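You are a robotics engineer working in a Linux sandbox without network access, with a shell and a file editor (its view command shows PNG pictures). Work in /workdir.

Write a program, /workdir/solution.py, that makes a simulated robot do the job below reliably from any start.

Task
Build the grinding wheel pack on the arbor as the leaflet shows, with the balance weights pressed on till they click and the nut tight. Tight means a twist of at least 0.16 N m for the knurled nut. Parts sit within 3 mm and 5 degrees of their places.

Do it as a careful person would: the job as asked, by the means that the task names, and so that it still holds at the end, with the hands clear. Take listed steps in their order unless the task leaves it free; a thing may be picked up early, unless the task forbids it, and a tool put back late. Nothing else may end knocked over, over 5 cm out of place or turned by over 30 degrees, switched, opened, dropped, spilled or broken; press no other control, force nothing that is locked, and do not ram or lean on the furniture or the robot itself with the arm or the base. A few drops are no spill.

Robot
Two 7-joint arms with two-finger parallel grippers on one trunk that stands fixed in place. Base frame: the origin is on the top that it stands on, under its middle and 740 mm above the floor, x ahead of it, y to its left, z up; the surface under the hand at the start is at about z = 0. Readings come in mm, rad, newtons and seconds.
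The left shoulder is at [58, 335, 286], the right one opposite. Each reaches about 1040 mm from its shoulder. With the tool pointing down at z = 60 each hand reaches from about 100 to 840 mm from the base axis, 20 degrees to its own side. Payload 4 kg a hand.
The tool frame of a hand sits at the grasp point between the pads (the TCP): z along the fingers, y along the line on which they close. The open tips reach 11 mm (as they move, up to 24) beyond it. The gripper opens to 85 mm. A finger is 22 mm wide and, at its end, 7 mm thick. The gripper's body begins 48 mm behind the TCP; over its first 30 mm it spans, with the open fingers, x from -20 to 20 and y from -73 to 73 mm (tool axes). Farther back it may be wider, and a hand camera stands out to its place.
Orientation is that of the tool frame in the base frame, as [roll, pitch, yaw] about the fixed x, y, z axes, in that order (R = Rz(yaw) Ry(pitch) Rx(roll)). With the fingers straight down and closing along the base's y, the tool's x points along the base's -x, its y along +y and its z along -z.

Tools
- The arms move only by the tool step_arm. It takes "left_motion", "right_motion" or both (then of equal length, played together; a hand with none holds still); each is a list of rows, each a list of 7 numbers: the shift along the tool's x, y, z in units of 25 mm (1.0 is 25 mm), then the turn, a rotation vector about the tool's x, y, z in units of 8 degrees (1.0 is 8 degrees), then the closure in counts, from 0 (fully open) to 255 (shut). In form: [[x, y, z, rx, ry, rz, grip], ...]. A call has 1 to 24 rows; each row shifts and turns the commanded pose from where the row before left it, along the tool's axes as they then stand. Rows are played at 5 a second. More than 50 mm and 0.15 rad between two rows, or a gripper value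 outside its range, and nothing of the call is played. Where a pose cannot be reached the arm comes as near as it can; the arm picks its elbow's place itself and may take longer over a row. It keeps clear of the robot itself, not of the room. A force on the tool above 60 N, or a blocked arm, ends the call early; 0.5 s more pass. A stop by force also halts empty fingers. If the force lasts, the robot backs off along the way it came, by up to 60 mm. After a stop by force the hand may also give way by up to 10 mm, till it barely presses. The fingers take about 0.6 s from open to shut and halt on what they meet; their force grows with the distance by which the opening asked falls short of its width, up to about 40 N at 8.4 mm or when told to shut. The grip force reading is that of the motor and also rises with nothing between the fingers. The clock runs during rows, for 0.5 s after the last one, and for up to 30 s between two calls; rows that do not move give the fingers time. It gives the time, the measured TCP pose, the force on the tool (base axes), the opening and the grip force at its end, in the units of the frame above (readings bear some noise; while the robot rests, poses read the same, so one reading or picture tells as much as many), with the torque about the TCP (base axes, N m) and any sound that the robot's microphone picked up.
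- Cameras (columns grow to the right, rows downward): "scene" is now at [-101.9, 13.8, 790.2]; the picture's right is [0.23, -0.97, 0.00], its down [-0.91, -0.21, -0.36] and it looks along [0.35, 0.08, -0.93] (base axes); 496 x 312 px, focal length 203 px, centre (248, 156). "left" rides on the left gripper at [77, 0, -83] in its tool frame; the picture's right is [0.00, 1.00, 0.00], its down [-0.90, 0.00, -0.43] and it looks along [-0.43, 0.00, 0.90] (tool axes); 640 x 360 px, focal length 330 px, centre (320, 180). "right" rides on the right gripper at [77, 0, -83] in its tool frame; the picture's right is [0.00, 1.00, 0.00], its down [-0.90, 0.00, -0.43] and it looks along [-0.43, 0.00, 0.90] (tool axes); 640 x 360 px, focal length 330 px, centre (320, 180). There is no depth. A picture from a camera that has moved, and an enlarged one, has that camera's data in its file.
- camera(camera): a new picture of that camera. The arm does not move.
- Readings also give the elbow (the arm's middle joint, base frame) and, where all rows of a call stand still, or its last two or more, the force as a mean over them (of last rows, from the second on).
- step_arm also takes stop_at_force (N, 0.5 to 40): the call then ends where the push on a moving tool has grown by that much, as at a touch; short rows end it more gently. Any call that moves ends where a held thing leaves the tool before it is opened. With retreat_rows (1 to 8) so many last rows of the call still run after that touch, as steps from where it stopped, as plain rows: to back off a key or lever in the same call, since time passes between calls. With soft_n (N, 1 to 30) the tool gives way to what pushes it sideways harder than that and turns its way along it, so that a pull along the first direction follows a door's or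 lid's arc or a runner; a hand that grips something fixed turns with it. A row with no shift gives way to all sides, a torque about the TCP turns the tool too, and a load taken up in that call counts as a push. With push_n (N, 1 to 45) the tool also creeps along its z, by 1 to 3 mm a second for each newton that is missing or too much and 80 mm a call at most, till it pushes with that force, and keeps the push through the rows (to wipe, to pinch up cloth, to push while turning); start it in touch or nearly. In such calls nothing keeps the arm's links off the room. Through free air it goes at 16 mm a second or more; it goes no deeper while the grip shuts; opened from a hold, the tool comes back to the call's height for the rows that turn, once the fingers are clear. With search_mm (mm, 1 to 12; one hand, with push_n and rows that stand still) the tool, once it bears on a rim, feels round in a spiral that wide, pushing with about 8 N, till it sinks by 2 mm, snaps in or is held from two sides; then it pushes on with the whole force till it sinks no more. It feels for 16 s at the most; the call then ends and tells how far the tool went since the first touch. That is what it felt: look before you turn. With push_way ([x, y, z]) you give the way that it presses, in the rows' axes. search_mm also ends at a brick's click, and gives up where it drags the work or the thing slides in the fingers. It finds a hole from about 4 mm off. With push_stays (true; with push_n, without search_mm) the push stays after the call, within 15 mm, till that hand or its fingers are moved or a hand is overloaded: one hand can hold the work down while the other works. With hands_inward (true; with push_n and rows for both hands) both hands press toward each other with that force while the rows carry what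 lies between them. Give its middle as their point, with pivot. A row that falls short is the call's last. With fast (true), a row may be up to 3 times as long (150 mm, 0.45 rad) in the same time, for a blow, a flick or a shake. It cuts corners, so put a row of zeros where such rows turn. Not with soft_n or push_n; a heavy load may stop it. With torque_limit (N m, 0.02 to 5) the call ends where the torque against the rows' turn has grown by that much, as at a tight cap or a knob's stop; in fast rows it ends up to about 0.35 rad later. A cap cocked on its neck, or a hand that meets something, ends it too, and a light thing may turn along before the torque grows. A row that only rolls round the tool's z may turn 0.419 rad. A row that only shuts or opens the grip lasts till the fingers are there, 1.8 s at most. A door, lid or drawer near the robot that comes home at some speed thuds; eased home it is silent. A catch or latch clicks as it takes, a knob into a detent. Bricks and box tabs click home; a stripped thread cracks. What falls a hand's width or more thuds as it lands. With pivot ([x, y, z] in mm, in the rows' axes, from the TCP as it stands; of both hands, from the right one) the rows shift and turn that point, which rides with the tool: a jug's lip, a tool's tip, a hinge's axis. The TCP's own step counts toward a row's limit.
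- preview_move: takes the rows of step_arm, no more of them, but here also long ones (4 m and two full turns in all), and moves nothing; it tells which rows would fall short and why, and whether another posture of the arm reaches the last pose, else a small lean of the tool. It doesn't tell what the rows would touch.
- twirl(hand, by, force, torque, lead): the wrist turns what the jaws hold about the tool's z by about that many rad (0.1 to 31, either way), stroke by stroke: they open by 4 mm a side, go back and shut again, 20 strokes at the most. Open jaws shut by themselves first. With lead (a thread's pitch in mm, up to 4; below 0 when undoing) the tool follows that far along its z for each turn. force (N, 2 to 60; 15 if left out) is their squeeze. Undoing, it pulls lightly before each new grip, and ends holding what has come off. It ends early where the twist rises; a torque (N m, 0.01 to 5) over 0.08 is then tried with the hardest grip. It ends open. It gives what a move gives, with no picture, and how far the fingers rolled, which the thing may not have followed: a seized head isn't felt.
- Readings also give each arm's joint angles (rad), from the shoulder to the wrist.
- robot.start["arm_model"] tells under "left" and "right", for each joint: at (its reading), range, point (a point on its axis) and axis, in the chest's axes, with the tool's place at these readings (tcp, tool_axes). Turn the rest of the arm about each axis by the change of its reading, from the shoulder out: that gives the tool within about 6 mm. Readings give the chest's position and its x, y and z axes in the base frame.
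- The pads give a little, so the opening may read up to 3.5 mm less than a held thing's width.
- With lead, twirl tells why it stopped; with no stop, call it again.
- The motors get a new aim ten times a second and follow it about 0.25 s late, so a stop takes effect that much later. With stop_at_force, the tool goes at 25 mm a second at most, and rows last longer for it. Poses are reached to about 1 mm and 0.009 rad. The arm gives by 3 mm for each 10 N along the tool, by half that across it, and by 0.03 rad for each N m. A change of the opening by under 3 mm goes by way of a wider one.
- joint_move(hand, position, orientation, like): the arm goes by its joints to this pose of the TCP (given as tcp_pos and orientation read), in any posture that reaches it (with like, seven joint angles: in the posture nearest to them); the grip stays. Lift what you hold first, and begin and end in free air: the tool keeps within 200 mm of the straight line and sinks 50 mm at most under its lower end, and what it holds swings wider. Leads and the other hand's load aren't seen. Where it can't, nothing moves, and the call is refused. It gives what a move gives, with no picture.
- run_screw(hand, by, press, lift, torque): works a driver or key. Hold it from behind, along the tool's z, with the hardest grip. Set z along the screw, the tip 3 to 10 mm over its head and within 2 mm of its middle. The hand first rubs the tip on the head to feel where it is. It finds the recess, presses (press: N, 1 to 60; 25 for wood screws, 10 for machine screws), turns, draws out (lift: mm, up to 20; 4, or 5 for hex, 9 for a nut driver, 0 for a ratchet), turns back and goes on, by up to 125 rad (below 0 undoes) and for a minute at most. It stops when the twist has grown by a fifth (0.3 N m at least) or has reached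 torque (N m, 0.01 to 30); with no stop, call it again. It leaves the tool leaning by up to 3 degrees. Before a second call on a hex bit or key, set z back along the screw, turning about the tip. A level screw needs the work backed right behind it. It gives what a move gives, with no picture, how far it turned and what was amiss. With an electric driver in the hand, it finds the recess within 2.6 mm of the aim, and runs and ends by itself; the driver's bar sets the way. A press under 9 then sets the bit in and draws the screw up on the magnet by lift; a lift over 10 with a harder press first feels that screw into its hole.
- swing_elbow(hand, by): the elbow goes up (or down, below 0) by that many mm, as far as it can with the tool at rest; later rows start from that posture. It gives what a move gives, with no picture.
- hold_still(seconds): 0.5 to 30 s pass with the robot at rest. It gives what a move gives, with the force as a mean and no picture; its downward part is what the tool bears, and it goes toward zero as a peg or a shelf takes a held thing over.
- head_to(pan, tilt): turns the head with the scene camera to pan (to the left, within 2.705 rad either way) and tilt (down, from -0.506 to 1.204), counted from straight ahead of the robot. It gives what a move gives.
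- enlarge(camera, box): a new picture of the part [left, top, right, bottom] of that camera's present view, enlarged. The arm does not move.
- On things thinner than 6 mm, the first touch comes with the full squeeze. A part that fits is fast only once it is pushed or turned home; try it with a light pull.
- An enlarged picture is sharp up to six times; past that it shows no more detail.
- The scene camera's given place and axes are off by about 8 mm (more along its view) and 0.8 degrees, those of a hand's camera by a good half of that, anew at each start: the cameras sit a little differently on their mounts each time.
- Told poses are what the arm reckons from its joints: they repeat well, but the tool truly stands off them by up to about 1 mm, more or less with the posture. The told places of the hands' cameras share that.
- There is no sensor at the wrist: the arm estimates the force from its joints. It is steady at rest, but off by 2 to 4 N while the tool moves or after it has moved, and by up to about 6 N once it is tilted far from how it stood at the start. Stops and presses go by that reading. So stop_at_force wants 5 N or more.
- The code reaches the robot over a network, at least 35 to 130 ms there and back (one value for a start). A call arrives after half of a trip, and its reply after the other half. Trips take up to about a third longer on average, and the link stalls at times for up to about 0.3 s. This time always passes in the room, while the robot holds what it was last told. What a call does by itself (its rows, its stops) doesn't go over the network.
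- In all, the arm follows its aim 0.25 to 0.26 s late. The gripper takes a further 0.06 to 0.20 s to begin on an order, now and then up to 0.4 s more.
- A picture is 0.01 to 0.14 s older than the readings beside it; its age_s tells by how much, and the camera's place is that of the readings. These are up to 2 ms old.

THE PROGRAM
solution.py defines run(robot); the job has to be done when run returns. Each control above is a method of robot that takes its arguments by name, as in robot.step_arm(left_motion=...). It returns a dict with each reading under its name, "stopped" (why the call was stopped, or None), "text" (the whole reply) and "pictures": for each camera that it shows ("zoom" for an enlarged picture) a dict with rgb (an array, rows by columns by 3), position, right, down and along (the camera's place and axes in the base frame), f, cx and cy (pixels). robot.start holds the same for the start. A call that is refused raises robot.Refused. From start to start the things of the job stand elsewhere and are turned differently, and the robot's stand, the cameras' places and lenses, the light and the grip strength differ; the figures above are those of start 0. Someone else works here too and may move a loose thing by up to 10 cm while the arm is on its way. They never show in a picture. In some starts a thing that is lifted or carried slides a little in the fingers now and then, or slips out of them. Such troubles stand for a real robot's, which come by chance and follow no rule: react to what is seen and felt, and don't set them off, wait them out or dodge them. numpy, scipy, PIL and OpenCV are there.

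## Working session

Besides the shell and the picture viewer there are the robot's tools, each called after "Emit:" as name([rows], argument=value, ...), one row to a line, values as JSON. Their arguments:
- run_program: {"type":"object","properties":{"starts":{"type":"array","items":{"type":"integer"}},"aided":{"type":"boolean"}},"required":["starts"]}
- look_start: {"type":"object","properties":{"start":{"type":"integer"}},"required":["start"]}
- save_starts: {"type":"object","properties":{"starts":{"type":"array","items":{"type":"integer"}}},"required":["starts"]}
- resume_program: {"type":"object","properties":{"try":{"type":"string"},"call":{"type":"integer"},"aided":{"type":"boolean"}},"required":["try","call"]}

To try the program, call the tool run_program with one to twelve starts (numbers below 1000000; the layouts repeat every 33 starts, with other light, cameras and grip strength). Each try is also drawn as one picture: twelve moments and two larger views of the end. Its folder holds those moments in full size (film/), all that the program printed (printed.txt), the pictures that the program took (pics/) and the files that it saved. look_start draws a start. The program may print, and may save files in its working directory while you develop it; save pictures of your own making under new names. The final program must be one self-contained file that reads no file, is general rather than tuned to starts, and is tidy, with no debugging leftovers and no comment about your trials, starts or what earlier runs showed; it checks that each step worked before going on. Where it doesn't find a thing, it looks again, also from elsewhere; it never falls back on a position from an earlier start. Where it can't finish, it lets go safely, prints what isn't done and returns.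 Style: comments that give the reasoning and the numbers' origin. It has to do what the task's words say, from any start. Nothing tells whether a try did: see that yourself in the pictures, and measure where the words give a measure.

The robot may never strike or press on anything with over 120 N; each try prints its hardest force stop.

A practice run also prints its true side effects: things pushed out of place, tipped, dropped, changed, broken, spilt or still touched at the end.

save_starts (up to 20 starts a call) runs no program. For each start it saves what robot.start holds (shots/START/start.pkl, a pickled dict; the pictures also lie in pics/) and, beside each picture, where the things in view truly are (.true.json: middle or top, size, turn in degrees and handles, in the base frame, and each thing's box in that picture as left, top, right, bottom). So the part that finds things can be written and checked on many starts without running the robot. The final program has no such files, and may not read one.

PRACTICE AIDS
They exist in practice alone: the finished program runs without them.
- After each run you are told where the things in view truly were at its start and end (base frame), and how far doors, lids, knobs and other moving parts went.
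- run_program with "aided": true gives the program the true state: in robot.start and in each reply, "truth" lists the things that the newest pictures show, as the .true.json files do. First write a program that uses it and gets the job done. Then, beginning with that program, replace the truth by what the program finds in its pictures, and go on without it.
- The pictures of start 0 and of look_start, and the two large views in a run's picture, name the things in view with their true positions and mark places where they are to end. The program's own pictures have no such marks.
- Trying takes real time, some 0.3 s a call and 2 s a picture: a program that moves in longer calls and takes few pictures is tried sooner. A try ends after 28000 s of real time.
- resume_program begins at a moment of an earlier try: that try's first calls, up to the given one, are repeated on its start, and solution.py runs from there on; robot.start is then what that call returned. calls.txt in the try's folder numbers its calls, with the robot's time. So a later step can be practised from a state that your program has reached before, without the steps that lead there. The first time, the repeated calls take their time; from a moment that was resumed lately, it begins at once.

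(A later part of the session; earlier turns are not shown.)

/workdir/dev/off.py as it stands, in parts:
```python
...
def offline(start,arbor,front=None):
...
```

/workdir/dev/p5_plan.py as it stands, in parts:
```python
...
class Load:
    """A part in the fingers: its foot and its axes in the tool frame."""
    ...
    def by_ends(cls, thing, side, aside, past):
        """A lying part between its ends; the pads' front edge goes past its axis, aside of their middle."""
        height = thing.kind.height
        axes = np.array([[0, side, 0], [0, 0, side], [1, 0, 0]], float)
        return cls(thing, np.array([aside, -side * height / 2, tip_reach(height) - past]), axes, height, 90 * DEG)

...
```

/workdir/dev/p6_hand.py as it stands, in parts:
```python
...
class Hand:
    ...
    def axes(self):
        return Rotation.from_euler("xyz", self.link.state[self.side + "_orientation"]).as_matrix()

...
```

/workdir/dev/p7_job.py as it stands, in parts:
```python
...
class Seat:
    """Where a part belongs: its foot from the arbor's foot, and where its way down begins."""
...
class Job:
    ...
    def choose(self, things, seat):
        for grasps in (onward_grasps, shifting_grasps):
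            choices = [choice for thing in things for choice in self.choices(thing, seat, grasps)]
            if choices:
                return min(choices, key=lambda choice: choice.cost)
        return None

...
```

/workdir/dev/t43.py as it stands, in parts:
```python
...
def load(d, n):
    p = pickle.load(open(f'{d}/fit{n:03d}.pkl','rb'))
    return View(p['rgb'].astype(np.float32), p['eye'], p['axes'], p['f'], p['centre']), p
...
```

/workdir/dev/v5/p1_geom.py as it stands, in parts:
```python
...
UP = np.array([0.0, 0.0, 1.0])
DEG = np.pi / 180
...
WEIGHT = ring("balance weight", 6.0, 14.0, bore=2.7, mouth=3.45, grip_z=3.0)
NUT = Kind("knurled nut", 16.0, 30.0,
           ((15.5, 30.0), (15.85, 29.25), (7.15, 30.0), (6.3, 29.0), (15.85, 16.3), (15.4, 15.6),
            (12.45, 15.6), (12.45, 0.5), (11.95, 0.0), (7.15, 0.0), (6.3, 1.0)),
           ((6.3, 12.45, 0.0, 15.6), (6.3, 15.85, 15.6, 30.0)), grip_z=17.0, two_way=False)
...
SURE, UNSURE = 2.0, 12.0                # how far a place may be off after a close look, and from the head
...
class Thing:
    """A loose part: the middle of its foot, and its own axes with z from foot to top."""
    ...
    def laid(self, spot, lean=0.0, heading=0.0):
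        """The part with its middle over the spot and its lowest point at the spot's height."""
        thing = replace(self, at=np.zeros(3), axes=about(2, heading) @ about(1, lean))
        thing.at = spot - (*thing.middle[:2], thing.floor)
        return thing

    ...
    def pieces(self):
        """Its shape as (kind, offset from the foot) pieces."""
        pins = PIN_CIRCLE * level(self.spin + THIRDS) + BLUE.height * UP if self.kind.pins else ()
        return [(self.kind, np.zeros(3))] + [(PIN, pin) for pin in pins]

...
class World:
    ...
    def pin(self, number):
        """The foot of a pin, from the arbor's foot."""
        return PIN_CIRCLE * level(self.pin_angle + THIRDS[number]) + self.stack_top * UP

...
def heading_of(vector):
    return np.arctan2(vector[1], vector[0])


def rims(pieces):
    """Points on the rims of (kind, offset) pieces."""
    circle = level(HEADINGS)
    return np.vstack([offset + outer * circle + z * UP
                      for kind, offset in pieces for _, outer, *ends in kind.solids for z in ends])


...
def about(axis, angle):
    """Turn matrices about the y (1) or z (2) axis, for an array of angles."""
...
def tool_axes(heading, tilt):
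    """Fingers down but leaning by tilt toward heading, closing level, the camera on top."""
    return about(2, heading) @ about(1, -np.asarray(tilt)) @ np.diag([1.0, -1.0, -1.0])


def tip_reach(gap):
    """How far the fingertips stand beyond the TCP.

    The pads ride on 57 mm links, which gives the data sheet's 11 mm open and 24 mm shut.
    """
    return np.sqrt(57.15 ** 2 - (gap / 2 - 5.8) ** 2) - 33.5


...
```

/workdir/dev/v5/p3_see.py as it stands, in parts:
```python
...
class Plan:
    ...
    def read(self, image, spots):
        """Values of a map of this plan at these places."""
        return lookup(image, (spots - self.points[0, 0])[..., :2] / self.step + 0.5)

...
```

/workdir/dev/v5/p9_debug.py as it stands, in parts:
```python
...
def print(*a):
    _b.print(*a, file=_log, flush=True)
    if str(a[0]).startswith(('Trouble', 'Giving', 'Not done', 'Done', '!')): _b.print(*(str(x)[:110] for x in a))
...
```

```bash
cd /workdir; cat dev/off.py; for f in t40 t41 t42 t43; do echo "== $f"; head -50 dev/$f.py; done; ls shots | head -50 | tr '\n' ' '; cat dev/mk.sh dev/mkdrop.sh
```

```text
import pickle
exec(open('/workdir/dev/tl.py').read())
class FakeLink:
    def __init__(s,st): s.state=dict(st)
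def offline(start,arbor,front=None):
    st=pickle.load(open(f'/workdir/shots/{start%33}/start.pkl','rb'))
    link=FakeLink(st); hs=[]
    for side in SIDES:
        h=Hand.__new__(Hand); h.link,h.side=link,side; h.arm=Arm(st['arm_model'][side],st['chest position']); h.home=PARK*h.arm.sign; h.refused=[]; h.load=None
        _,_,tcp,ax=h.arm.forward(h.home); link.state[side+'_tcp_pos']=tcp; link.state[side+'_joint angles']=h.home; link.state[side+'_orientation']=Rotation.from_matrix(ax).as_euler('xyz'); hs.append(h)
    hs[0].other,hs[1].other=hs[1],hs[0]
    job=Job.__new__(Job); job.link,job.hands=link,hs; job.ghosts=[]; job.lost={}
    things,leaf=truth(start)
    front=front if front is not None else round((leaf[2]+np.pi)/(np.pi/2))*np.pi/2
    job.world=World(np.array([*arbor[:2],0.]),0.0,front,leaf,[],list(STACK),front,2)
    return job,things
== t40
import sys, re, pickle, glob, os
import numpy as np
src = open('solution.py').read().split('# ---- development only')[0]
exec(src)
np.set_printoptions(precision=1, suppress=True)
truth = {54:-61,47:31,33:-88,34:58,35:-119,36:120,37:29,38:-90,39:121,41:-3,42:149,43:121}
def load(d, n):
    p = pickle.load(open(f'{d}/fit{n:03d}.pkl','rb'))
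    return View(p['rgb'].astype(np.float32), p['eye'], p['axes'], p['f'], p['centre']), p
for s, tr in truth.items():
    d = f'runs/034_start{s}'
    lines = open(d+'/log.txt').read().split('\n')
    front = float(re.search(r'front (\S+)', [l for l in lines if l.startswith('   world')][0]).group(1))
    true_front = round(front/90)*90
    # the fit after release, and the pack fits later
    i0 = next(i for i,l in enumerate(lines) if l.startswith('Next: press on'))
    n0 = int(re.search(r'fit(\d+)', lines[i0-1]).group(1))
    out = []
    v, p = load(d, n0)
    at = np.array(eval(re.sub(r'\s+', ',', re.search(r'at \[\s*(.*?)\s*\]', lines[i0-1]).group(1))))
    def ang(v, at, nw):
        pieces = [(BLUE, np.zeros(3))] + [(WEIGHT if 0 else PIN, PIN_CIRCLE*level(true_front*DEG+t)+10*UP) for t in THIRDS]
        if nw == 3: pieces = [pieces[0]] + [(WEIGHT, o) for _, o in pieces[1:]]
        f = fit(v, lambda eye: outline(pieces, eye, [(ARBOR, -108*UP)]), at, np.eye(3), [1,1,1,.01,.01,.2], 2)
        return np.degrees(np.arctan2(f.axes[1,0], f.axes[0,0])), f.support
    out.append(ang(v, at, 0))
    i1 = next(i for i,l in enumerate(lines) if l.startswith('Next: put on the knurled'))
    for l in lines[i1:]:
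        m = re.match(r'   fit(\d+) sup \S+ at \[\s*(.*?)\s*\]', l)
        if m:
            at = np.array([float(x) for x in m.group(2).split()])
            v, p = load(d, int(m.group(1)))
            if abs(at[2]) < 3 and p['give'][5] == 0.03:
                out.append(ang(v, at+108*UP, 3))
    print(s, 'front err %.1f' % (front-true_front), ' '.join('%.1f(%.2f)' % o for o in out), 'end', (tr+15)%30-15)
== t41
import sys, re, pickle, glob, os
import numpy as np
src = open('solution.py').read().split('# ---- development only')[0]
exec(src)
np.set_printoptions(precision=1, suppress=True)
def load(d, n):
    p = pickle.load(open(f'{d}/fit{n:03d}.pkl','rb'))
    return View(p['rgb'].astype(np.float32), p['eye'], p['axes'], p['f'], p['centre']), p
ends=[]
for d in sorted(sum((glob.glob(a) for a in sys.argv[1:]), [])):
  try:
    lines = open(d+'/log.txt').read().split('\n')
    front = float(re.search(r'front (\S+)', [l for l in lines if l.startswith('   world')][0]).group(1))
    true_front = round(front/90)*90
    i0 = next(i for i,l in enumerate(lines) if l.startswith('Next: press on'))
    out = []
    def ang(v, at, nw):
        best = None
        for k in range(3):
          for a0 in (0,):
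            pieces = [(BLUE, np.zeros(3))] + [(WEIGHT if (j-k)%3 < nw else PIN, PIN_CIRCLE*level((true_front+a0)*DEG+t)+10*UP) for j,t in enumerate(THIRDS)]
            f = fit(v, lambda eye: outline(pieces, eye, [(ARBOR, -108*UP)]), at, np.eye(3), [1,1,1,.01,.01,.2], 2)
            if best is None or f.support > best.support: best = f
        return np.degrees(np.arctan2(best.axes[1,0], best.axes[0,0])), best.support
    nw = -1
    for l in lines[i0:]:
        if l.startswith(('Next: press', 'Next: put on the knurled')): nw += 1
        m = re.match(r'   fit(\d+) sup \S+ at \[\s*(.*?)\s*\]', l)
        if m:
            at = np.array([float(x) for x in m.group(2).split()])
            v, p = load(d, int(m.group(1)))
            if abs(at[2]) < 3 and p['give'][5] == 0.03:
                out.append((nw, *ang(v, at+108*UP, min(nw,3))))
    print(d, 'front err %.1f' % (front-true_front), ' '.join('%d: %.1f(%.2f)' % o for o in out))
    if out[-1][0]==3: ends.append(out[-1][1])
  except Exception as e: print(d, 'x', repr(e)[:50])
print(np.sort(ends), np.std(ends))
== t42
import sys, re, pickle, glob, os
import numpy as np
src = open('solution.py').read().split('# ---- development only')[0]
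exec(src)
np.set_printoptions(precision=2, suppress=True)
def load(d, n):
    p = pickle.load(open(f'{d}/fit{n:03d}.pkl','rb'))
    return View(p['rgb'].astype(np.float32), p['eye'], p['axes'], p['f'], p['centre']), p
d='runs/037_start125'
for n in (97,100,101,102):
    v,p = load(d,n)
    th = Thing(WEIGHT, p['at']-7*UP).flipped()
    for reach in (6,3,1.5):
        t,f = fit_thing(v, th, p['give'], reach)
        t2,f2 = fit_thing(v, t, p['give'], 1.0)
        print(n, reach, '%.2f'%f.support, t.middle, '-> %.2f'%f2.support, t2.middle)
    for gz in (1.0,):
        g = list(p['give']); g[2]=gz
        t,f = fit_thing(v, th, g, 6); print('   give z', gz, '%.2f'%f.support, t.middle)
        t2,f2 = fit_thing(v, t, g, 1.0); print('      -> %.2f'%f2.support, t2.middle)
rows=[]
for d in sorted(sum((glob.glob(a) for a in sys.argv[1:]), [])):
    lines = open(d+'/log.txt').read().split('\n')
    front = float(re.search(r'front (\S+)', [l for l in lines if l.startswith('   world')][0]).group(1))*DEG
    k=-1; tcp=gap=None; last=None
    kinds=list(STACK)+[WEIGHT]*3+[NUT]*2
    for l in lines:
        if l.startswith(('Next: put','Next: press','Next: tight')): k+=1
        m = re.match(r'  #\d+ \S+ \S+ [lr] .*?\[(\S+), (\S+), (\S+)\] F.* gap ([0-9.]+)/', l)
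        if m: tcp=np.array([float(x) for x in m.groups()[:3]]); gap=float(m.group(4))
        m = re.match(r'   fit(\d+) sup (\S+) at \[\s*(.*?)\s*\]', l)
        if not m or k<0 or k>10: continue
        at = np.array([float(x) for x in m.group(3).split()]); n=int(m.group(1))
        if at[2]>100: last=at
        if abs(at[2])>3: continue
        v,p = load(d,n)
        if p['give'][5]!=0.03 or p['reach']>8 or p['give'][0]>4: continue
        best=None
        for j in range(3 if 7<k<10 else 1):
            w = World(arbor=p['at'], front=front, built=list(STACK[:k]), pin_angle=front+THIRDS[j], weights=max(0,k-7))
            screens=[(kinds[k], last-p['at'])]
            f = fit(v, lambda eye: outline(w.pack(), eye, screens), p['at'], np.eye(3), p['give'], p['reach'])
            if best is None or abs(f.support-float(m.group(2)))<abs(best[0].support-float(m.group(2))): best=(f,w)
        f,w=best
        axes = v.axes @ CAMERA_AXES.T
        balls = finger_balls(gap); mid = tcp + balls[:,:3]@axes.T
        def model(eye):
            pts,tan = outline(w.pack(), eye, screens)
            seen = (rod_distance(mid[:,None], v.eye, p['at']+pts) > balls[:,3:]).all(0)
            return pts[seen], tan[seen]
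== t43
import sys, re, pickle, glob, os
import numpy as np
src = open('solution.py').read().split('# ---- development only')[0]
exec(src)
np.set_printoptions(precision=2, suppress=True)
def load(d, n):
    p = pickle.load(open(f'{d}/fit{n:03d}.pkl','rb'))
    return View(p['rgb'].astype(np.float32), p['eye'], p['axes'], p['f'], p['centre']), p
d='runs/038_start125'
for n in range(72,110):
    if not os.path.exists(f'{d}/fit{n:03d}.pkl'): continue
    v,p = load(d,n)
    if 'give' not in p: continue
    th = Thing(WEIGHT, p['at']-7*UP).flipped()
    g = list(p['give']); g[2]=1.5
    t,f = fit_thing(v, th, g, 6); print(n, '%.2f'%f.support, t.middle, 'eye', v.eye)
0 1 10 11 12 13 14 15 16 17 18 19 2 20 21 22 23 24 25 26 27 28 29 3 30 31 32 4 5 6 7 8 9 #!/bin/bash
# mk.sh last-part [nodebug]
cd /workdir/dev
cat p1_geom.py p2_room.py p3_see.py p4_find.py p5_plan.py p6_hand.py $1 > ../solution.py
[ -z "$2" ] && cat p9_debug.py >> ../solution.py
python3 -m pyflakes ../solution.py 2>/dev/null; python3 -c "import ast;ast.parse(open('/workdir/solution.py').read())"
#!/bin/bash
cd /workdir; dev/mk.sh p7_job.py; echo -e "\nDROPS = $1\nTUMBLE = ${2:-0.4}\nSHARE = ${3:-0.2}" >> solution.py; cat dev/drop.py >> solution.py
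```

```bash
cd /workdir; sed -n 385,440p runs/039_start146/log.txt | cut -c1-250; grep -n "world" runs/039_start146/log.txt
```

```text
  #390 485.1 step_arm r  [245.8, -206.9, 146.7] F[1.4, 2.4, -0.1] T0.27 gap 25.9/0.1  
  #391 486.2 step_arm r  [246.1, -207.6, 186.9] F[1.5, -0.2, -3.8] T0.05 gap 25.9/0.1  
Next: press on a balance weight.
  #392 490.5 joint_move r  [225.9, -116.1, 271.0] F[-0.1, -1.2, 0.0] T-0.1 gap 25.9/0.1  dq 0.04
   pose115 sup 0.30 n 53 balance weight mid [ 107.36 -330.12    6.22] floor -0.0 lean 88 head 37 spin -180 from [ 112. -334.    7.] reach 10
   pose116 sup 0.55 n 28 balance weight mid [ 213.18 -172.32   18.06] floor 12.0 lean 90 head 41 spin 180 from [ 203.87 -145.46   19.  ] reach 27
   wrong colour
   pose117 sup 0.61 n 29 balance weight mid [ 267.21 -131.55   18.69] floor 12.0 lean 84 head 1 spin 180 from [ 258.27 -145.36   19.  ] reach 27
   wrong colour
   pose118 sup 0.63 n 27 balance weight mid [ 194.96 -224.94   18.1 ] floor 12.0 lean 89 head -180 spin 180 from [ 204.01 -215.86   19.  ] reach 27
   wrong colour
   pose119 sup 0.63 n 37 balance weight mid [ 264.69 -241.2    18.18] floor 12.0 lean 88 head -102 spin -180 from [ 258.41 -215.76   19.  ] reach 27
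   pose120 sup 0.54 n 47 balance weight mid [ 264.06 -241.9    19.  ] floor 12.0 lean 0 head 0 spin -180 from [ 264.69 -241.2    18.18] reach 4
   pose121 sup 0.31 n 46 balance weight mid [301.4  -29.13  37.  ] floor 30.0 lean 0 head 0 spin -0 from [305.55 -27.91  37.  ] reach 16
   pose122 sup 0.89 n 45 balance weight mid [ 208.84 -180.51  125.  ] floor 118.0 lean 0 head 0 spin -0 from [ 231.14 -180.61  125.  ] reach 27
   pose123 sup 0.96 n 45 balance weight mid [ 208.81 -180.5   125.  ] floor 118.0 lean 0 head 0 spin -0 from [ 208.84 -180.51  125.  ] reach 4
   scan right [ 231.14 -180.61   -0.  ] [('knurled n', 306, -28, 12)]
  #412 502.9 joint_move r  [191.7, -135.6, 258.4] F[1.4, 0.3, -2.1] T-0.14 gap 25.9/0.2  dq 0.07
  #413 506.5 joint_move r  [178.7, -147.0, 255.0] F[1.0, 0.4, -0.9] T-0.17 gap 25.9/0.1  dq 0.23
  #414 510.2 joint_move r  [175.6, -140.5, 260.3] F[0.6, -1.1, -2.5] T-0.07 gap 25.9/0.1  dq 0.08
  #415 513.9 joint_move r  [166.2, -115.0, 271.1] F[2.5, -2.4, -1.5] T0.01 gap 25.9/0.0  dq 0.06
   pose124 sup 0.64 n 27 balance weight mid [ 224.76 -163.02   18.24] floor 12.0 lean 88 head 23 spin 180 from [ 203.87 -145.46   19.  ] reach 27
   wrong colour
   pose125 sup 0.53 n 34 balance weight mid [ 264.58 -164.39   18.04] floor 12.0 lean 90 head -42 spin 0 from [ 258.27 -145.36   19.  ] reach 27
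   wrong colour
   pose126 sup 0.64 n 33 balance weight mid [ 211.15 -212.43   18.7 ] floor 12.0 lean 84 head 24 spin -0 from [ 204.01 -215.86   19.  ] reach 27
   pose127 sup 0.44 n 46 balance weight mid [ 210.08 -214.09   19.  ] floor 12.0 lean 0 head 0 spin -0 from [ 211.15 -212.43   18.7 ] reach 4
   pose128 sup 0.66 n 36 balance weight mid [ 260.15 -242.09   19.04] floor 12.0 lean 81 head -84 spin -180 from [ 258.41 -215.76   19.  ] reach 27
   pose129 sup 0.60 n 38 balance weight mid [ 260.74 -241.76   18.55] floor 12.0 lean 85 head 63 spin 0 from [ 260.15 -242.09   19.04] reach 4
   pose130 sup 0.40 n 46 balance weight mid [300.23 -28.53  37.  ] floor 30.0 lean 0 head 0 spin -0 from [305.55 -27.91  37.  ] reach 16
   pose131 sup 0.87 n 45 balance weight mid [ 207.14 -179.75  125.  ] floor 118.0 lean 0 head 0 spin -0 from [ 231.14 -180.61  125.  ] reach 27
   pose132 sup 0.89 n 45 balance weight mid [ 207.22 -179.82  125.  ] floor 118.0 lean 0 head 0 spin -0 from [ 207.14 -179.75  125.  ] reach 4
   scan right [ 231.14 -180.61   -0.  ] [('knurled n', 306, -28, 12)]
  #435 527.7 joint_move r  [434.5, -330.5, 579.4] F[1.1, 0.4, -0.8] T-0.16 gap 25.9/0.1  dq 0.06
   scan left [ 231.14 -180.61   -0.  ] [('knurled n', 306, -28, 12), ('balance w', 144, -289, 12)]
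   plan left balance weight mid [ 144.06 -289.25    7.  ] floor 0.0 lean 0 head 0 spin 0 tilt 45 cost 12.1 phi 180 rest None gap 12.0 14.0 
  #443 534.1 joint_move l  [490.6, -34.6, 371.2] F[-1.6, -0.4, 1.2] T0.11 gap 25.9/0.1  dq 0.04
  #444 538.0 joint_move l  [195.1, -288.9, 94.9] F[-1.2, -1.3, 0.5] T0.02 gap 25.9/0.1  dq 0.00
  #445 538.7 step_arm l  [195.4, -289.0, 95.4] F[-1.3, -1.0, 0.2] T-0.06 gap 25.9/0.1  
   pose133 sup 0.19 n 33 balance weight mid [ 163.92 -303.33    6.53] floor 0.0 lean 86 head 2 spin 180 from [ 144.06 -289.25    7.  ] reach 18
  #448 542.1 joint_move l  [267.5, -217.8, 233.3] F[-2.6, -1.6, 1.0] T0.01 gap 25.9/0.1  dq 0.04
   pose134 sup 0.46 n 28 balance weight mid [ 107.84 -331.45    6.41] floor 0.0 lean 87 head 141 spin -0 from [ 114. -339.    7.] reach 10
   wrong colour
   pose135 sup 0.55 n 29 balance weight mid [ 189.79 -215.03    6.24] floor -0.0 lean 88 head -122 spin -180 from [ 175.38 -211.46    7.  ] reach 10
   wrong colour
   pose136 sup 0.34 n 28 balance weight mid [  -8.67 -437.42    6.02] floor -0.0 lean 90 head -54 spin 180 from [  -2.01 -435.34    7.  ] reach 10
   pose137 sup 0.55 n 32 balance weight mid [ 195.14 -213.08   18.13] floor 12.0 lean 89 head -140 spin -180 from [ 204.01 -215.86   19.  ] reach 27
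   wrong colour
   pose138 sup 0.69 n 28 balance weight mid [ 245.42 -195.1    18.13] floor 12.0 lean 89 head 38 spin -180 from [ 258.41 -215.76   19.  ] reach 27
   wrong colour
   pose139 sup 0.58 n 37 balance weight mid [ 200.21 -167.39   18.25] floor 12.0 lean 88 head -56 spin -0 from [ 203.87 -145.46   19.  ] reach 27
   wrong colour
   pose140 sup 0.97 n 46 balance weight mid [ 208.59 -179.86  125.  ] floor 118.0 lean 0 head 0 spin 0 from [ 231.14 -180.61  125.  ] reach 27
   pose141 sup 0.84 n 46 balance weight mid [ 208.78 -179.95  125.  ] floor 118.0 lean 0 head 0 spin 0 from [ 208.59 -179.86  125.  ] reach 4
   scan left [ 231.14 -180.61   -0.  ] [('knurled n', 306, -28, 12)]
  #467 552.7 joint_move l  [140.4, -186.4, 546.2] F[-1.1, -1.2, 2.3] T-0.06 gap 25.9/0.1  dq 0.01
13:   world [ 228.01 -180.34    0.  ] front 180.1 leaflet [ 534.82 -266.84    0.04] mounts [np.float64(0.94), np.float64(0.92)]
```

```bash
cd /workdir; dev/mk.sh p7_job.py nodebug; cat dev/tl.py; python3 -c "
import json; a=json.load(open('dev/arbors2.json')); print(type(a), list(a.items())[:3] if isinstance(a,dict) else a[:3], len(a))"; grep -l "offline(" dev/t*.py; cat dev/t34.py
```

```text
import pickle, json, sys, glob
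from PIL import Image
for f in ('p1_geom.py','p2_room.py','p3_see.py','p4_find.py','p5_plan.py','p6_hand.py','p7_job.py'):
    try: src=open('/workdir/dev/'+f).read()
    except FileNotFoundError: continue
    exec(compile(src,f,'exec'))
np.set_printoptions(precision=2,suppress=True,linewidth=170)
NAMES=['back','green','spacer','pink','spacer','cream','blue']
def truth(s,extra=()):
    th=[]
    for c in ('scene','left','right'):
        for t in json.load(open(f'/workdir/shots/{s%33}/pics/000_{c}.true.json'))['things']:
            if not any(t['centre']==y['centre'] for y in th): th.append(t)
    for t in extra:
        if not any(t['centre']==y['centre'] for y in th): th.append(t)
    out=[];w=0;leaf=None
    for t in th:
        n=t['name']
        if n=='leaflet': leaf=(t['centre'][0],t['centre'][1],np.radians(t['yaw']+90)); continue
        k={'back flange':BACK,'spacer ring':SPACER,'balance flange':BLUE,'balance weight':WEIGHT,'knurled nut':NUT}.get(n)
        if k is None: k=(GREEN,PINK,CREAM)[w]; w+=1
        out.append(Thing(k,np.array([*t['centre'][:2],0.])))
    return out,leaf
def surveys():
    for f in sorted(glob.glob('/workdir/runs/009*/survey.pkl')):
        s=int(f.split('start')[1].split('/')[0]); d=pickle.load(open(f,'rb')); yield s,d,truth(s,d['truth'])
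def overlay(view,pts,name=None,col=(255,0,255)):
    im=cv2.resize(view.rgb.astype(np.uint8),None,fx=2,fy=2,interpolation=cv2.INTER_CUBIC)
    for u,v in view.project(pts)*2-.5:
        if abs(u)<1e4 and abs(v)<1e4: cv2.circle(im,(int(u*16),int(v*16)),16,col,-1,cv2.LINE_AA,4)
    if name: Image.fromarray(im).save(name)
    return im
def L(d,n): return pickle.load(open(f'/workdir/runs/{d}/{n}.pkl','rb'))
<class 'dict'> [('1', [608.24, 27.43]), ('2', [492.54, -12.97]), ('3', [490.04, -25.93])] 19
dev/t24.py
dev/t25.py
exec(open('/workdir/dev/tl.py').read())
from types import SimpleNamespace as NS
st=pickle.load(open('runs/033_start47/state.pkl','rb')); s0=pickle.load(open('shots/14/start.pkl','rb'))
hs=[NS(arm=Arm(s0['arm_model'][s],s0['chest position']),refused=[],joints=np.array(st[s+'_joint angles'])) for s in SIDES]
for h,o in (hs,hs[::-1]): h.other=o; h.home=PARK*h.arm.sign
h=hs[0]; print(st['left_tcp_pos'],h.joints)
import re
l=[l for l in open('runs/032_start47/log.txt') if 'world' in l][0]; print(l)
leaf=tuple(float(x) for x in re.search(r'leaflet \[(.*?)\]',l)[1].split())
w=World(np.array([230.5,-180,0]),0.0,np.radians(float(re.search(r'front (\S+)',l)[1])),leaf,[Thing(k,np.array([x,y,0.])) for k,x,y in ((CREAM,266,151),(PINK,39,133),(BLUE,174,-352),(NUT,308,-23),(SPACER,142,-131))],[BACK,GREEN])
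room=Room(w,h); ex=finger_balls(73.)
_,_,tcp,ax=h.arm.forward(h.joints)
print('hand',room.hand_clearance(tcp,ax,ex),'arm',room.arm_clearance(h.joints),'span',h.arm.span(tcp,ax),'tcp',tcp,'z',ax[:,2])
line=np.linspace(h.joints,h.home,41); print(room.clearance(line,ex)); print(h.arm.forward(line)[2][:8])
print(route(room,h.joints,h.home,ex))
for spot,hd in (((188,-77,0),0),):
  for tilt in (25*DEG,50*DEG):
    axes=tool_axes(HEADINGS,tilt); t=np.array(spot)-axes@(CAMERA_EYE+380*CAMERA_AXES[:,2])
    o=rate(room,h,HEADINGS,np.stack([t,t]),axes,85.); g=o.best()[1]; print(o.cost.min(),g,room.clearance(g,ex),route(room,h.joints,g,ex))
print('other',hs[1].joints,st['right_tcp_pos'],hs[1].arm.forward(hs[1].home)[2])
```

```bash
cd /workdir; cat dev/t25.py; python3 - <<'E'
import json,glob,re
A={}
for f in sorted(glob.glob('runs/03[0467]_start*/log.txt')):
    s=int(re.search(r'start(\d+)',f)[1])%33
    ls=[l for l in open(f) if l.startswith('   world')]
    if not ls: continue
    m=re.search(r'world \[(.*?)\] front (\S+) leaflet \[(.*?)\]',ls[0])
    A[s]=([float(x) for x in m[1].split()],float(m[2]),[float(x) for x in m[3].split()])
print(len(A),sorted(A)); json.dump(A,open('dev/worlds.json','w'))
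for k in sorted(A): print(k,A[k])
E
```

```text
exec(open('/workdir/dev/off.py').read())
job,things=offline(14,(230,-179),31*DEG)
t=Thing.resting(WEIGHT,np.array([309.7,-212.5,0]),86*DEG,-4*DEG); job.world.loose=[t,Thing(NUT,np.array([305,-25,0.]))]
hand=job.hands[1]
load=Load.turning(t,55*DEG,0)
tcp,axes,raised=load.picks(0.0)
room=Room(job.world,hand,0,t)
balls=np.vstack([HAND_BALLS,finger_balls(26)])
P=tcp+balls[:,:3]@axes.T
d=room.distance(P)-balls[:,3]; tb=P[:,2]-balls[:,3]
print(tcp,axes)
for b,p,a,c in zip(balls,P,d,tb):
    if min(a,c)<12: print(b,p,round(a,1),round(c,1))
33 [0, 1, 2, 3, 4, 5, 6, 7, 8, 9, 10, 11, 12, 13, 14, 15, 16, 17, 18, 19, 20, 21, 22, 23, 24, 25, 26, 27, 28, 29, 30, 31, 32]
0 ([279.6, -81.19, 0.0], 180.0, [577.5, -46.79, 0.07])
1 ([620.93, 20.37, 0.0], 90.0, [649.51, -283.09, -1.53])
2 ([479.69, -20.93, 0.0], 270.1, [487.52, 276.57, 1.49])
3 ([476.88, -22.04, 0.0], 270.2, [526.75, 258.96, 1.5])
4 ([278.54, -82.22, 0.0], 180.0, [538.87, -43.72, -0.04])
5 ([275.15, -279.12, 0.0], 179.9, [564.34, -252.98, 0.03])
6 ([476.91, -19.64, 0.0], 269.9, [417.49, 274.29, 1.73])
7 ([577.66, -14.63, 0.0], 269.9, [544.91, 298.12, 1.59])
8 ([476.05, -19.34, 0.0], 270.0, [537.8, 259.78, 1.51])
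9 ([279.44, -129.57, 0.0], 179.9, [575.81, -53.32, 0.02])
10 ([580.58, -21.53, 0.0], 270.0, [572.67, 289.64, 1.76])
11 ([479.2, -18.1, 0.0], 270.0, [425.37, 289.74, 1.7])
12 ([580.48, -19.13, 0.0], 270.0, [587.35, 296.94, 1.67])
13 ([479.81, -19.58, 0.0], 270.2, [441.59, 291.87, 1.64])
14 ([228.16, -184.74, 0.0], 180.1, [535.16, -257.41, 0.06])
15 ([578.45, -18.28, 0.0], 269.8, [531.2, 257.47, 1.56])
16 ([523.23, 20.09, 0.0], 89.9, [585.73, -261.66, -1.5])
17 ([482.69, -22.26, 0.0], 270.2, [461.91, 264.31, 1.37])
18 ([581.1, -17.29, 0.0], 269.8, [566.92, 294.08, 1.65])
19 ([282.89, -80.41, 0.0], 179.9, [586.23, -151.58, 0.17])
20 ([279.4, -179.64, 0.0], 180.0, [554.04, -214.96, -0.06])
21 ([522.28, 19.13, 0.0], 90.0, [496.61, -284.95, -1.72])
22 ([279.1, -80.54, 0.0], 180.0, [589.04, -123.54, -0.05])
23 ([582.33, -19.35, 0.0], 269.9, [502.92, 270.32, 1.67])
24 ([577.05, -20.33, 0.0], 270.1, [489.3, 281.55, 1.43])
25 ([230.5, -178.37, 0.0], 179.8, [516.91, -214.6, 0.01])
26 ([478.85, -20.05, 0.0], 270.1, [503.79, 275.58, 1.51])
27 ([480.5, -21.54, 0.0], 270.1, [435.41, 288.37, 1.55])
28 ([581.33, -18.22, 0.0], 269.8, [466.33, 268.78, 1.49])
29 ([479.65, -19.29, 0.0], 270.0, [441.98, 274.87, 1.6])
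30 ([580.7, -20.15, 0.0], 270.0, [600.95, 214.85, 1.54])
31 ([479.43, -18.44, 0.0], 270.0, [446.05, 297.43, 1.75])
32 ([280.82, -234.0, 0.0], 180.1, [573.54, -154.44, 0.05])
```

```bash
cd /workdir; cat > dev/t44.py <<'E'
exec(open('/workdir/dev/off.py').read())
import time
W=json.load(open('/workdir/dev/worlds.json'))
def world(s):
    a,f,l=W[str(s)]
    job,things=offline(s,a,f*DEG)
    for h in job.hands: h.tried=[]
    job.world.leaflet=tuple(l)
    return job,[t for t in things if t.kind is NUT]
def cases(job,n,rng):
    w=job.world
    while n:
        p=rng.uniform(-1,1,2)*(43,53)
        if np.hypot(*p)<33.5: continue
        spot=w.arbor+about(2,w.front)@[*p,12]
        lean=rng.choice([0,90,90])*DEG
        t=Thing(WEIGHT,spot,SURE).laid(spot,lean,rng.uniform(0,6.28))
        if np.linalg.norm((t.hull-w.arbor)[:,:2],axis=1).min()<26: continue
        n-=1; yield t
if __name__=='__main__':
  if len(sys.argv)>1: exec(open(sys.argv[1]).read())
  tot=0;bad=[]
  for s in (0,1,2,5,7,9,14,16,20,25,32):
    job,nut=world(s); rng=np.random.default_rng(s); b=0
    for t in cases(job,30,rng):
        job.world.loose=nut+[t]
        seat=Seat(WEIGHT,job.world.pin(2),job.world.stack_top+13)
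        c=job.choose([t],seat); tot+=1
        if c is None: b+=1; bad.append((s,(t.middle-job.world.arbor)[:2].round(),round(t.lean/DEG),round(heading_of(t.axes[:,2])/DEG)))
    print(s,b,flush=True)
  print(len(bad),tot)
  for x in bad: print(x)
E
time python3 dev/t44.py
```

```text
0 4
1 14
2 5
5 12
7 12
9 9
14 9
16 6
20 12
25 11
32 9
103 330
(0, array([-25.,  29.]), 0, 0)
(0, array([-39.,   0.]), 90, 153)
(0, array([  7., -34.]), 0, 0)
(0, array([-39.,  14.]), 0, 0)
(1, array([50.,  4.]), 0, 0)
(1, array([39., -4.]), 90, 73)
(1, array([-15., -38.]), 90, -147)
(1, array([-36., -21.]), 90, -177)
(1, array([-32., -27.]), 90, 69)
(1, array([23., 29.]), 90, -130)
(1, array([-42.,  -2.]), 90, -148)
(1, array([31., 23.]), 90, -61)
(1, array([-14., -34.]), 90, -99)
(1, array([-14.,  32.]), 90, -68)
(1, array([39., 17.]), 0, 0)
(1, array([ 41., -11.]), 0, 0)
(1, array([-27.,  25.]), 90, -30)
(1, array([  1., -36.]), 90, 77)
(2, array([ 12., -34.]), 0, 0)
(2, array([42.,  4.]), 0, 0)
(2, array([-12.,  39.]), 0, 0)
(2, array([ 34., -26.]), 90, -75)
(2, array([-33., -18.]), 90, -163)
(5, array([-26., -33.]), 90, 103)
(5, array([ 30., -21.]), 90, -73)
(5, array([-39.,  11.]), 0, 0)
(5, array([ 22., -26.]), 90, -117)
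(5, array([ 34., -20.]), 90, 135)
(5, array([ 30., -23.]), 90, -55)
(5, array([  2., -49.]), 90, 145)
(5, array([-5., 42.]), 90, -49)
(5, array([-31.,  17.]), 0, 0)
(5, array([30., 30.]), 90, 18)
(5, array([-33.,  16.]), 0, 0)
(5, array([ 14., -34.]), 90, 83)
(7, array([ 42., -11.]), 90, 81)
(7, array([40., 17.]), 90, 2)
(7, array([ 31., -28.]), 0, 0)
(7, array([-32., -16.]), 90, 1)
(7, array([-15., -32.]), 90, -145)
(7, array([40., 17.]), 0, 0)
(7, array([  5., -37.]), 0, 0)
(7, array([40., -2.]), 90, -148)
(7, array([33.,  7.]), 90, 5)
(7, array([48., 13.]), 90, -154)
(7, array([ -6., -39.]), 0, 0)
(7, array([42., -2.]), 90, -93)
(9, array([-32.,  23.]), 0, 0)
(9, array([ 19., -30.]), 0, 0)
(9, array([42., 13.]), 90, 45)
(9, array([-35., -11.]), 0, 0)
(9, array([ 32., -25.]), 90, 112)
(9, array([ 24., -28.]), 90, -174)
(9, array([  1., -37.]), 90, -141)
(9, array([ 20., -33.]), 0, 0)
(9, array([16., 31.]), 90, -112)
(14, array([-13., -50.]), 90, 167)
(14, array([-34.,  -6.]), 0, 0)
(14, array([-22., -51.]), 90, -28)
(14, array([-24., -31.]), 0, 0)
(14, array([-19., -32.]), 90, 166)
(14, array([18., 36.]), 0, 0)
(14, array([30., 26.]), 90, -4)
(14, array([ 36., -20.]), 90, 6)
(14, array([-16., -36.]), 90, 160)
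(16, array([ 16., -35.]), 0, 0)
(16, array([-32.,  15.]), 90, -9)
(16, array([38., 15.]), 90, 71)
(16, array([40., -6.]), 0, 0)
(16, array([-18.,  30.]), 90, -5)
(16, array([-1., 39.]), 90, 118)
(20, array([-26., -33.]), 90, 119)
(20, array([35.,  3.]), 0, 0)
(20, array([-18., -29.]), 0, 0)
(20, array([ 24., -33.]), 0, 0)
(20, array([ 12., -44.]), 90, -40)
(20, array([-43.,  13.]), 90, -168)
(20, array([-26.,  24.]), 90, 129)
(20, array([ -3., -34.]), 90, -83)
(20, array([38., 18.]), 90, -172)
(20, array([-33.,  15.]), 0, 0)
(20, array([-31., -22.]), 90, -136)
(20, array([23., 28.]), 0, 0)
(25, array([-36.,  16.]), 0, 0)
(25, array([11., 38.]), 0, 0)
(25, array([ 8., 33.]), 0, 0)
(25, array([ 10., -38.]), 0, 0)
(25, array([ 36., -12.]), 0, 0)
(25, array([-29., -22.]), 90, 154)
(25, array([-35.,   0.]), 0, 0)
(25, array([-33., -18.]), 90, -80)
(25, array([-38., -32.]), 0, 0)
(25, array([-37., -13.]), 90, 42)
(25, array([-38., -16.]), 0, 0)
(32, array([ -9., -44.]), 90, 147)
(32, array([30., 18.]), 0, 0)
(32, array([ -3., -52.]), 90, 155)
(32, array([-27., -23.]), 90, 43)
(32, array([-38.,  17.]), 90, 179)
(32, array([-37.,   1.]), 90, 138)
(32, array([-27.,  23.]), 90, 102)
(32, array([-37.,   3.]), 90, -48)
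(32, array([-42., -20.]), 90, 25)
real	0m53.340s
user	0m50.905s
sys	0m0.293s
```

```bash
cd /workdir; grep -l "slipped out" runs/0[23]*/log.txt | while read f; do python3 - "$f" <<'E'
import sys,re
f=sys.argv[1]; L=open(f).read().split('\n')
m=[l for l in L if l.startswith('   world')]
if m:
  a=[float(x) for x in re.search(r'world \[(.*?)\]',m[0])[1].split()]
  for i,l in enumerate(L):
    if 'weight slipped' in l or 'nut slipped' in l:
        nxt=next((x for x in L[i:] if x.startswith('   plan') or 'no plan' in x),'')
        p=re.search(r'mid \[(.*?)\] floor (\S+) lean (\S+)',nxt)
        if p:
            q=[float(x) for x in p[1].split()]
            print(f[5:-8], l[13:27], 'r=%.0f'%((q[0]-a[0])**2+(q[1]-a[1])**2)**.5, 'floor',p[2],'lean',p[3], nxt[:10])
E
done 2>/dev/null | tail -70
```

```text
027_start22 balance weight r=161 floor 0.0 lean 0    plan le
027_start22 balance weight r=111 floor 0.0 lean 0    plan le
027_start23 balance weight r=130 floor 0.0 lean 90    plan ri
027_start23 balance weight r=144 floor 0.0 lean 0    plan ri
027_start23 knurled nut sl r=67 floor 0.0 lean 0    plan le
027_start23 knurled nut sl r=157 floor 0.0 lean 0    plan le
027_start24 balance weight r=210 floor 0.0 lean 90    plan ri
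027_start24 balance weight r=195 floor 0.0 lean 0    plan le
027_start24 knurled nut sl r=109 floor 0.0 lean 0    plan ri
027_start24 knurled nut sl r=119 floor 0.0 lean 0    plan ri
029_start21 balance weight r=82 floor -0.0 lean 86    plan le
029_start26 balance weight r=115 floor 0.0 lean 0    plan le
029_start27 balance weight r=172 floor 0.0 lean 0    plan le
029_start27 balance weight r=124 floor 0.0 lean 85    plan le
030_start1 balance weight r=290 floor 0.0 lean 0    plan le
030_start32 balance weight r=144 floor 0.0 lean 0    plan le
031_start21 balance weight r=83 floor 0.0 lean 0    plan ri
031_start21 balance weight r=85 floor 0.0 lean 0    plan ri
031_start21 knurled nut sl r=91 floor 0.0 lean 0    plan le
031_start22 balance weight r=286 floor 0.0 lean 0    plan le
031_start22 balance weight r=114 floor 0.0 lean 0    plan le
031_start22 knurled nut sl r=152 floor 0.0 lean 0    plan le
031_start26 balance weight r=239 floor 0.0 lean 89    plan ri
031_start26 balance weight r=129 floor 0.0 lean 0    plan ri
031_start26 knurled nut sl r=117 floor 0.0 lean 0    plan ri
031_start9 balance weight r=307 floor 0.0 lean 0    plan le
031_start9 balance weight r=276 floor 0.0 lean 0    plan le
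031_start9 knurled nut sl r=298 floor 0.0 lean 0    plan ri
031_start9 knurled nut sl r=157 floor 0.0 lean 0    plan ri
032_start40 balance weight r=108 floor -0.0 lean 87    plan ri
036_start112 balance weight r=186 floor 0.0 lean 0    plan le
036_start113 balance weight r=93 floor 0.0 lean 0    plan le
036_start113 balance weight r=79 floor 0.0 lean 0    plan le
037_start120 balance weight r=80 floor 0.0 lean 0    plan ri
037_start125 balance weight r=311 floor 0.0 lean 0    plan ri
037_start129 knurled nut sl r=147 floor 0.0 lean 0    plan ri
038_start141 balance weight r=252 floor -0.0 lean 89    plan le
038_start141 balance weight r=229 floor -0.0 lean 89    plan le
038_start141 balance weight r=128 floor 0.0 lean 89    plan le
039_start125 balance weight r=103 floor 0.0 lean 89    plan le
039_start125 knurled nut sl r=199 floor 0.0 lean 0    plan le
039_start146 balance weight r=98 floor 0.0 lean 0    plan ri
```

```bash
cd /workdir; echo "slips natural (030,034,036,037,029,032,033):"; grep -h "slipped out" runs/0{29,30,32,33,34,36,37}_*/log.txt | sort | uniq -c; grep -E "plan .*weight.* floor 1[0-3]\." runs/0[23]*/log.txt | cut -c1-170 | awk -F: '!s[$1]++'; for f in runs/0{29,30,32,34,36,37}_*/log.txt; do grep -B1 "weight slipped" $f | grep "#" | cut -c1-100 | sed "s|^|$f|" ; done
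```

```text
slips natural (030,034,036,037,029,032,033):
     10 Trouble: the back flange slipped out of the fingers.
      6 Trouble: the balance flange slipped out of the fingers.
     12 Trouble: the balance weight slipped out of the fingers.
      8 Trouble: the cream wheel slipped out of the fingers.
      7 Trouble: the green wheel slipped out of the fingers.
      1 Trouble: the knurled nut slipped out of the fingers.
      6 Trouble: the pink wheel slipped out of the fingers.
      9 Trouble: the spacer ring slipped out of the fingers.
runs/039_start146/log.txt:   no plan [('knurled nut mid [305.55 -27.91  15.  ] floor 0.0 lean 0 head 0 spin 0', 12.0), ('balance weight mid [ 204.05 -207.13   19.  ] floo
runs/030_start1/log.txt  #258 335.9 joint_move l  [548.9, -106.0, 163.3] F[0.3, 1.1, -1.9] T0.07 gap 3.2/0.0 {'heard': 'thu
runs/030_start32/log.txt  #226 263.6 joint_move l  [244.0, -165.4, 164.1] F[-0.6, -0.7, -0.1] T0.01 gap 3.6/0.1 {'heard': 't
runs/032_start40/log.txt  #678 817.0 joint_move l  [591.4, -33.0, 171.8] F[0.7, 1.1, 0.3] T-0.01 gap 1.9/0.0 {'stopped': 'st
runs/036_start112/log.txt  #250 282.7 step_arm l  [774.5, -84.2, 97.1] F[1.3, 0.3, 0.1] T0.21 gap 2.5/0.0 {'stopped': 'row 1 
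runs/036_start113/log.txt  #228 289.4 joint_move l  [284.5, -226.3, 167.2] F[1.7, -0.7, 0.5] T-0.01 gap 2.3/0.1 {'stopped': '
runs/036_start113/log.txt  #304 376.4 step_arm l  [299.2, -150.7, 62.7] F[0.0, -0.9, 2.4] T-0.05 gap 6.0/0.0 {'stopped': 'row
runs/037_start120/log.txt  #251 321.5 joint_move l  [451.0, 17.7, 143.0] F[1.9, -1.3, 0.4] T0.1 gap 3.6/0.1 {'stopped': 'stop
runs/037_start125/log.txt  #250 309.8 joint_move r  [687.0, 56.1, 188.2] F[2.0, 4.0, -1.1] T-0.27 gap 2.1/0.0 {'stopped': 'stgrep: runs/033_*/log.txt: No such file or directory
```

```bash
cd /workdir; cat > /tmp/varA.py <<'E'
def turning(cls, thing, tilt, lean, rest, past=8):
        kind, axes, hull = thing.kind, tool_axes(0.0, tilt), rims(thing.pieces())
        edge = np.mean(kind.solids[-1][2:]) * UP + past * axes[:, 2]
        for angle, clear in ((lean, 1.0), (rest, -3.0 if kind is WEIGHT else 1.0)):
            down = -UP @ about(1, angle)
            edge -= down * max(0.0, edge @ down + 11 * abs(axes[:, 0] @ down) + clear - (hull @ down).max())
        return cls(thing, tip_reach(2 * kind.radius) * UP - edge @ axes, axes.T, 2 * kind.radius, rest)
Load.turning=classmethod(turning)
def shifting_grasps(thing):
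    lean = round(thing.lean / (90 * DEG)) * 90
    tilts = [tilt for tilt in range(-180, 180, 15) if abs(abs(tilt) - lean) < 65]
    loads = [Load.turning(thing, *np.radians([tilt, *np.copysign([lean, lean], tilt)]), past) for tilt in tilts for past in (8,3)]
    if lean == 90:
        loads += [Load.by_ends(thing, *how) for how in product((-1, 1), (-7, -2, 6), (4, -2.5))]
    return [(replace(load, spare=8.0), 0.0) for load in loads]
E
time python3 dev/t44.py /tmp/varA.py | head -12
```

```text
0 4
1 14
2 4
5 11
7 9
9 7
14 8
16 5
20 9
25 8
32 8
87 330
real	1m23.494s
user	1m21.609s
sys	0m0.142s
```

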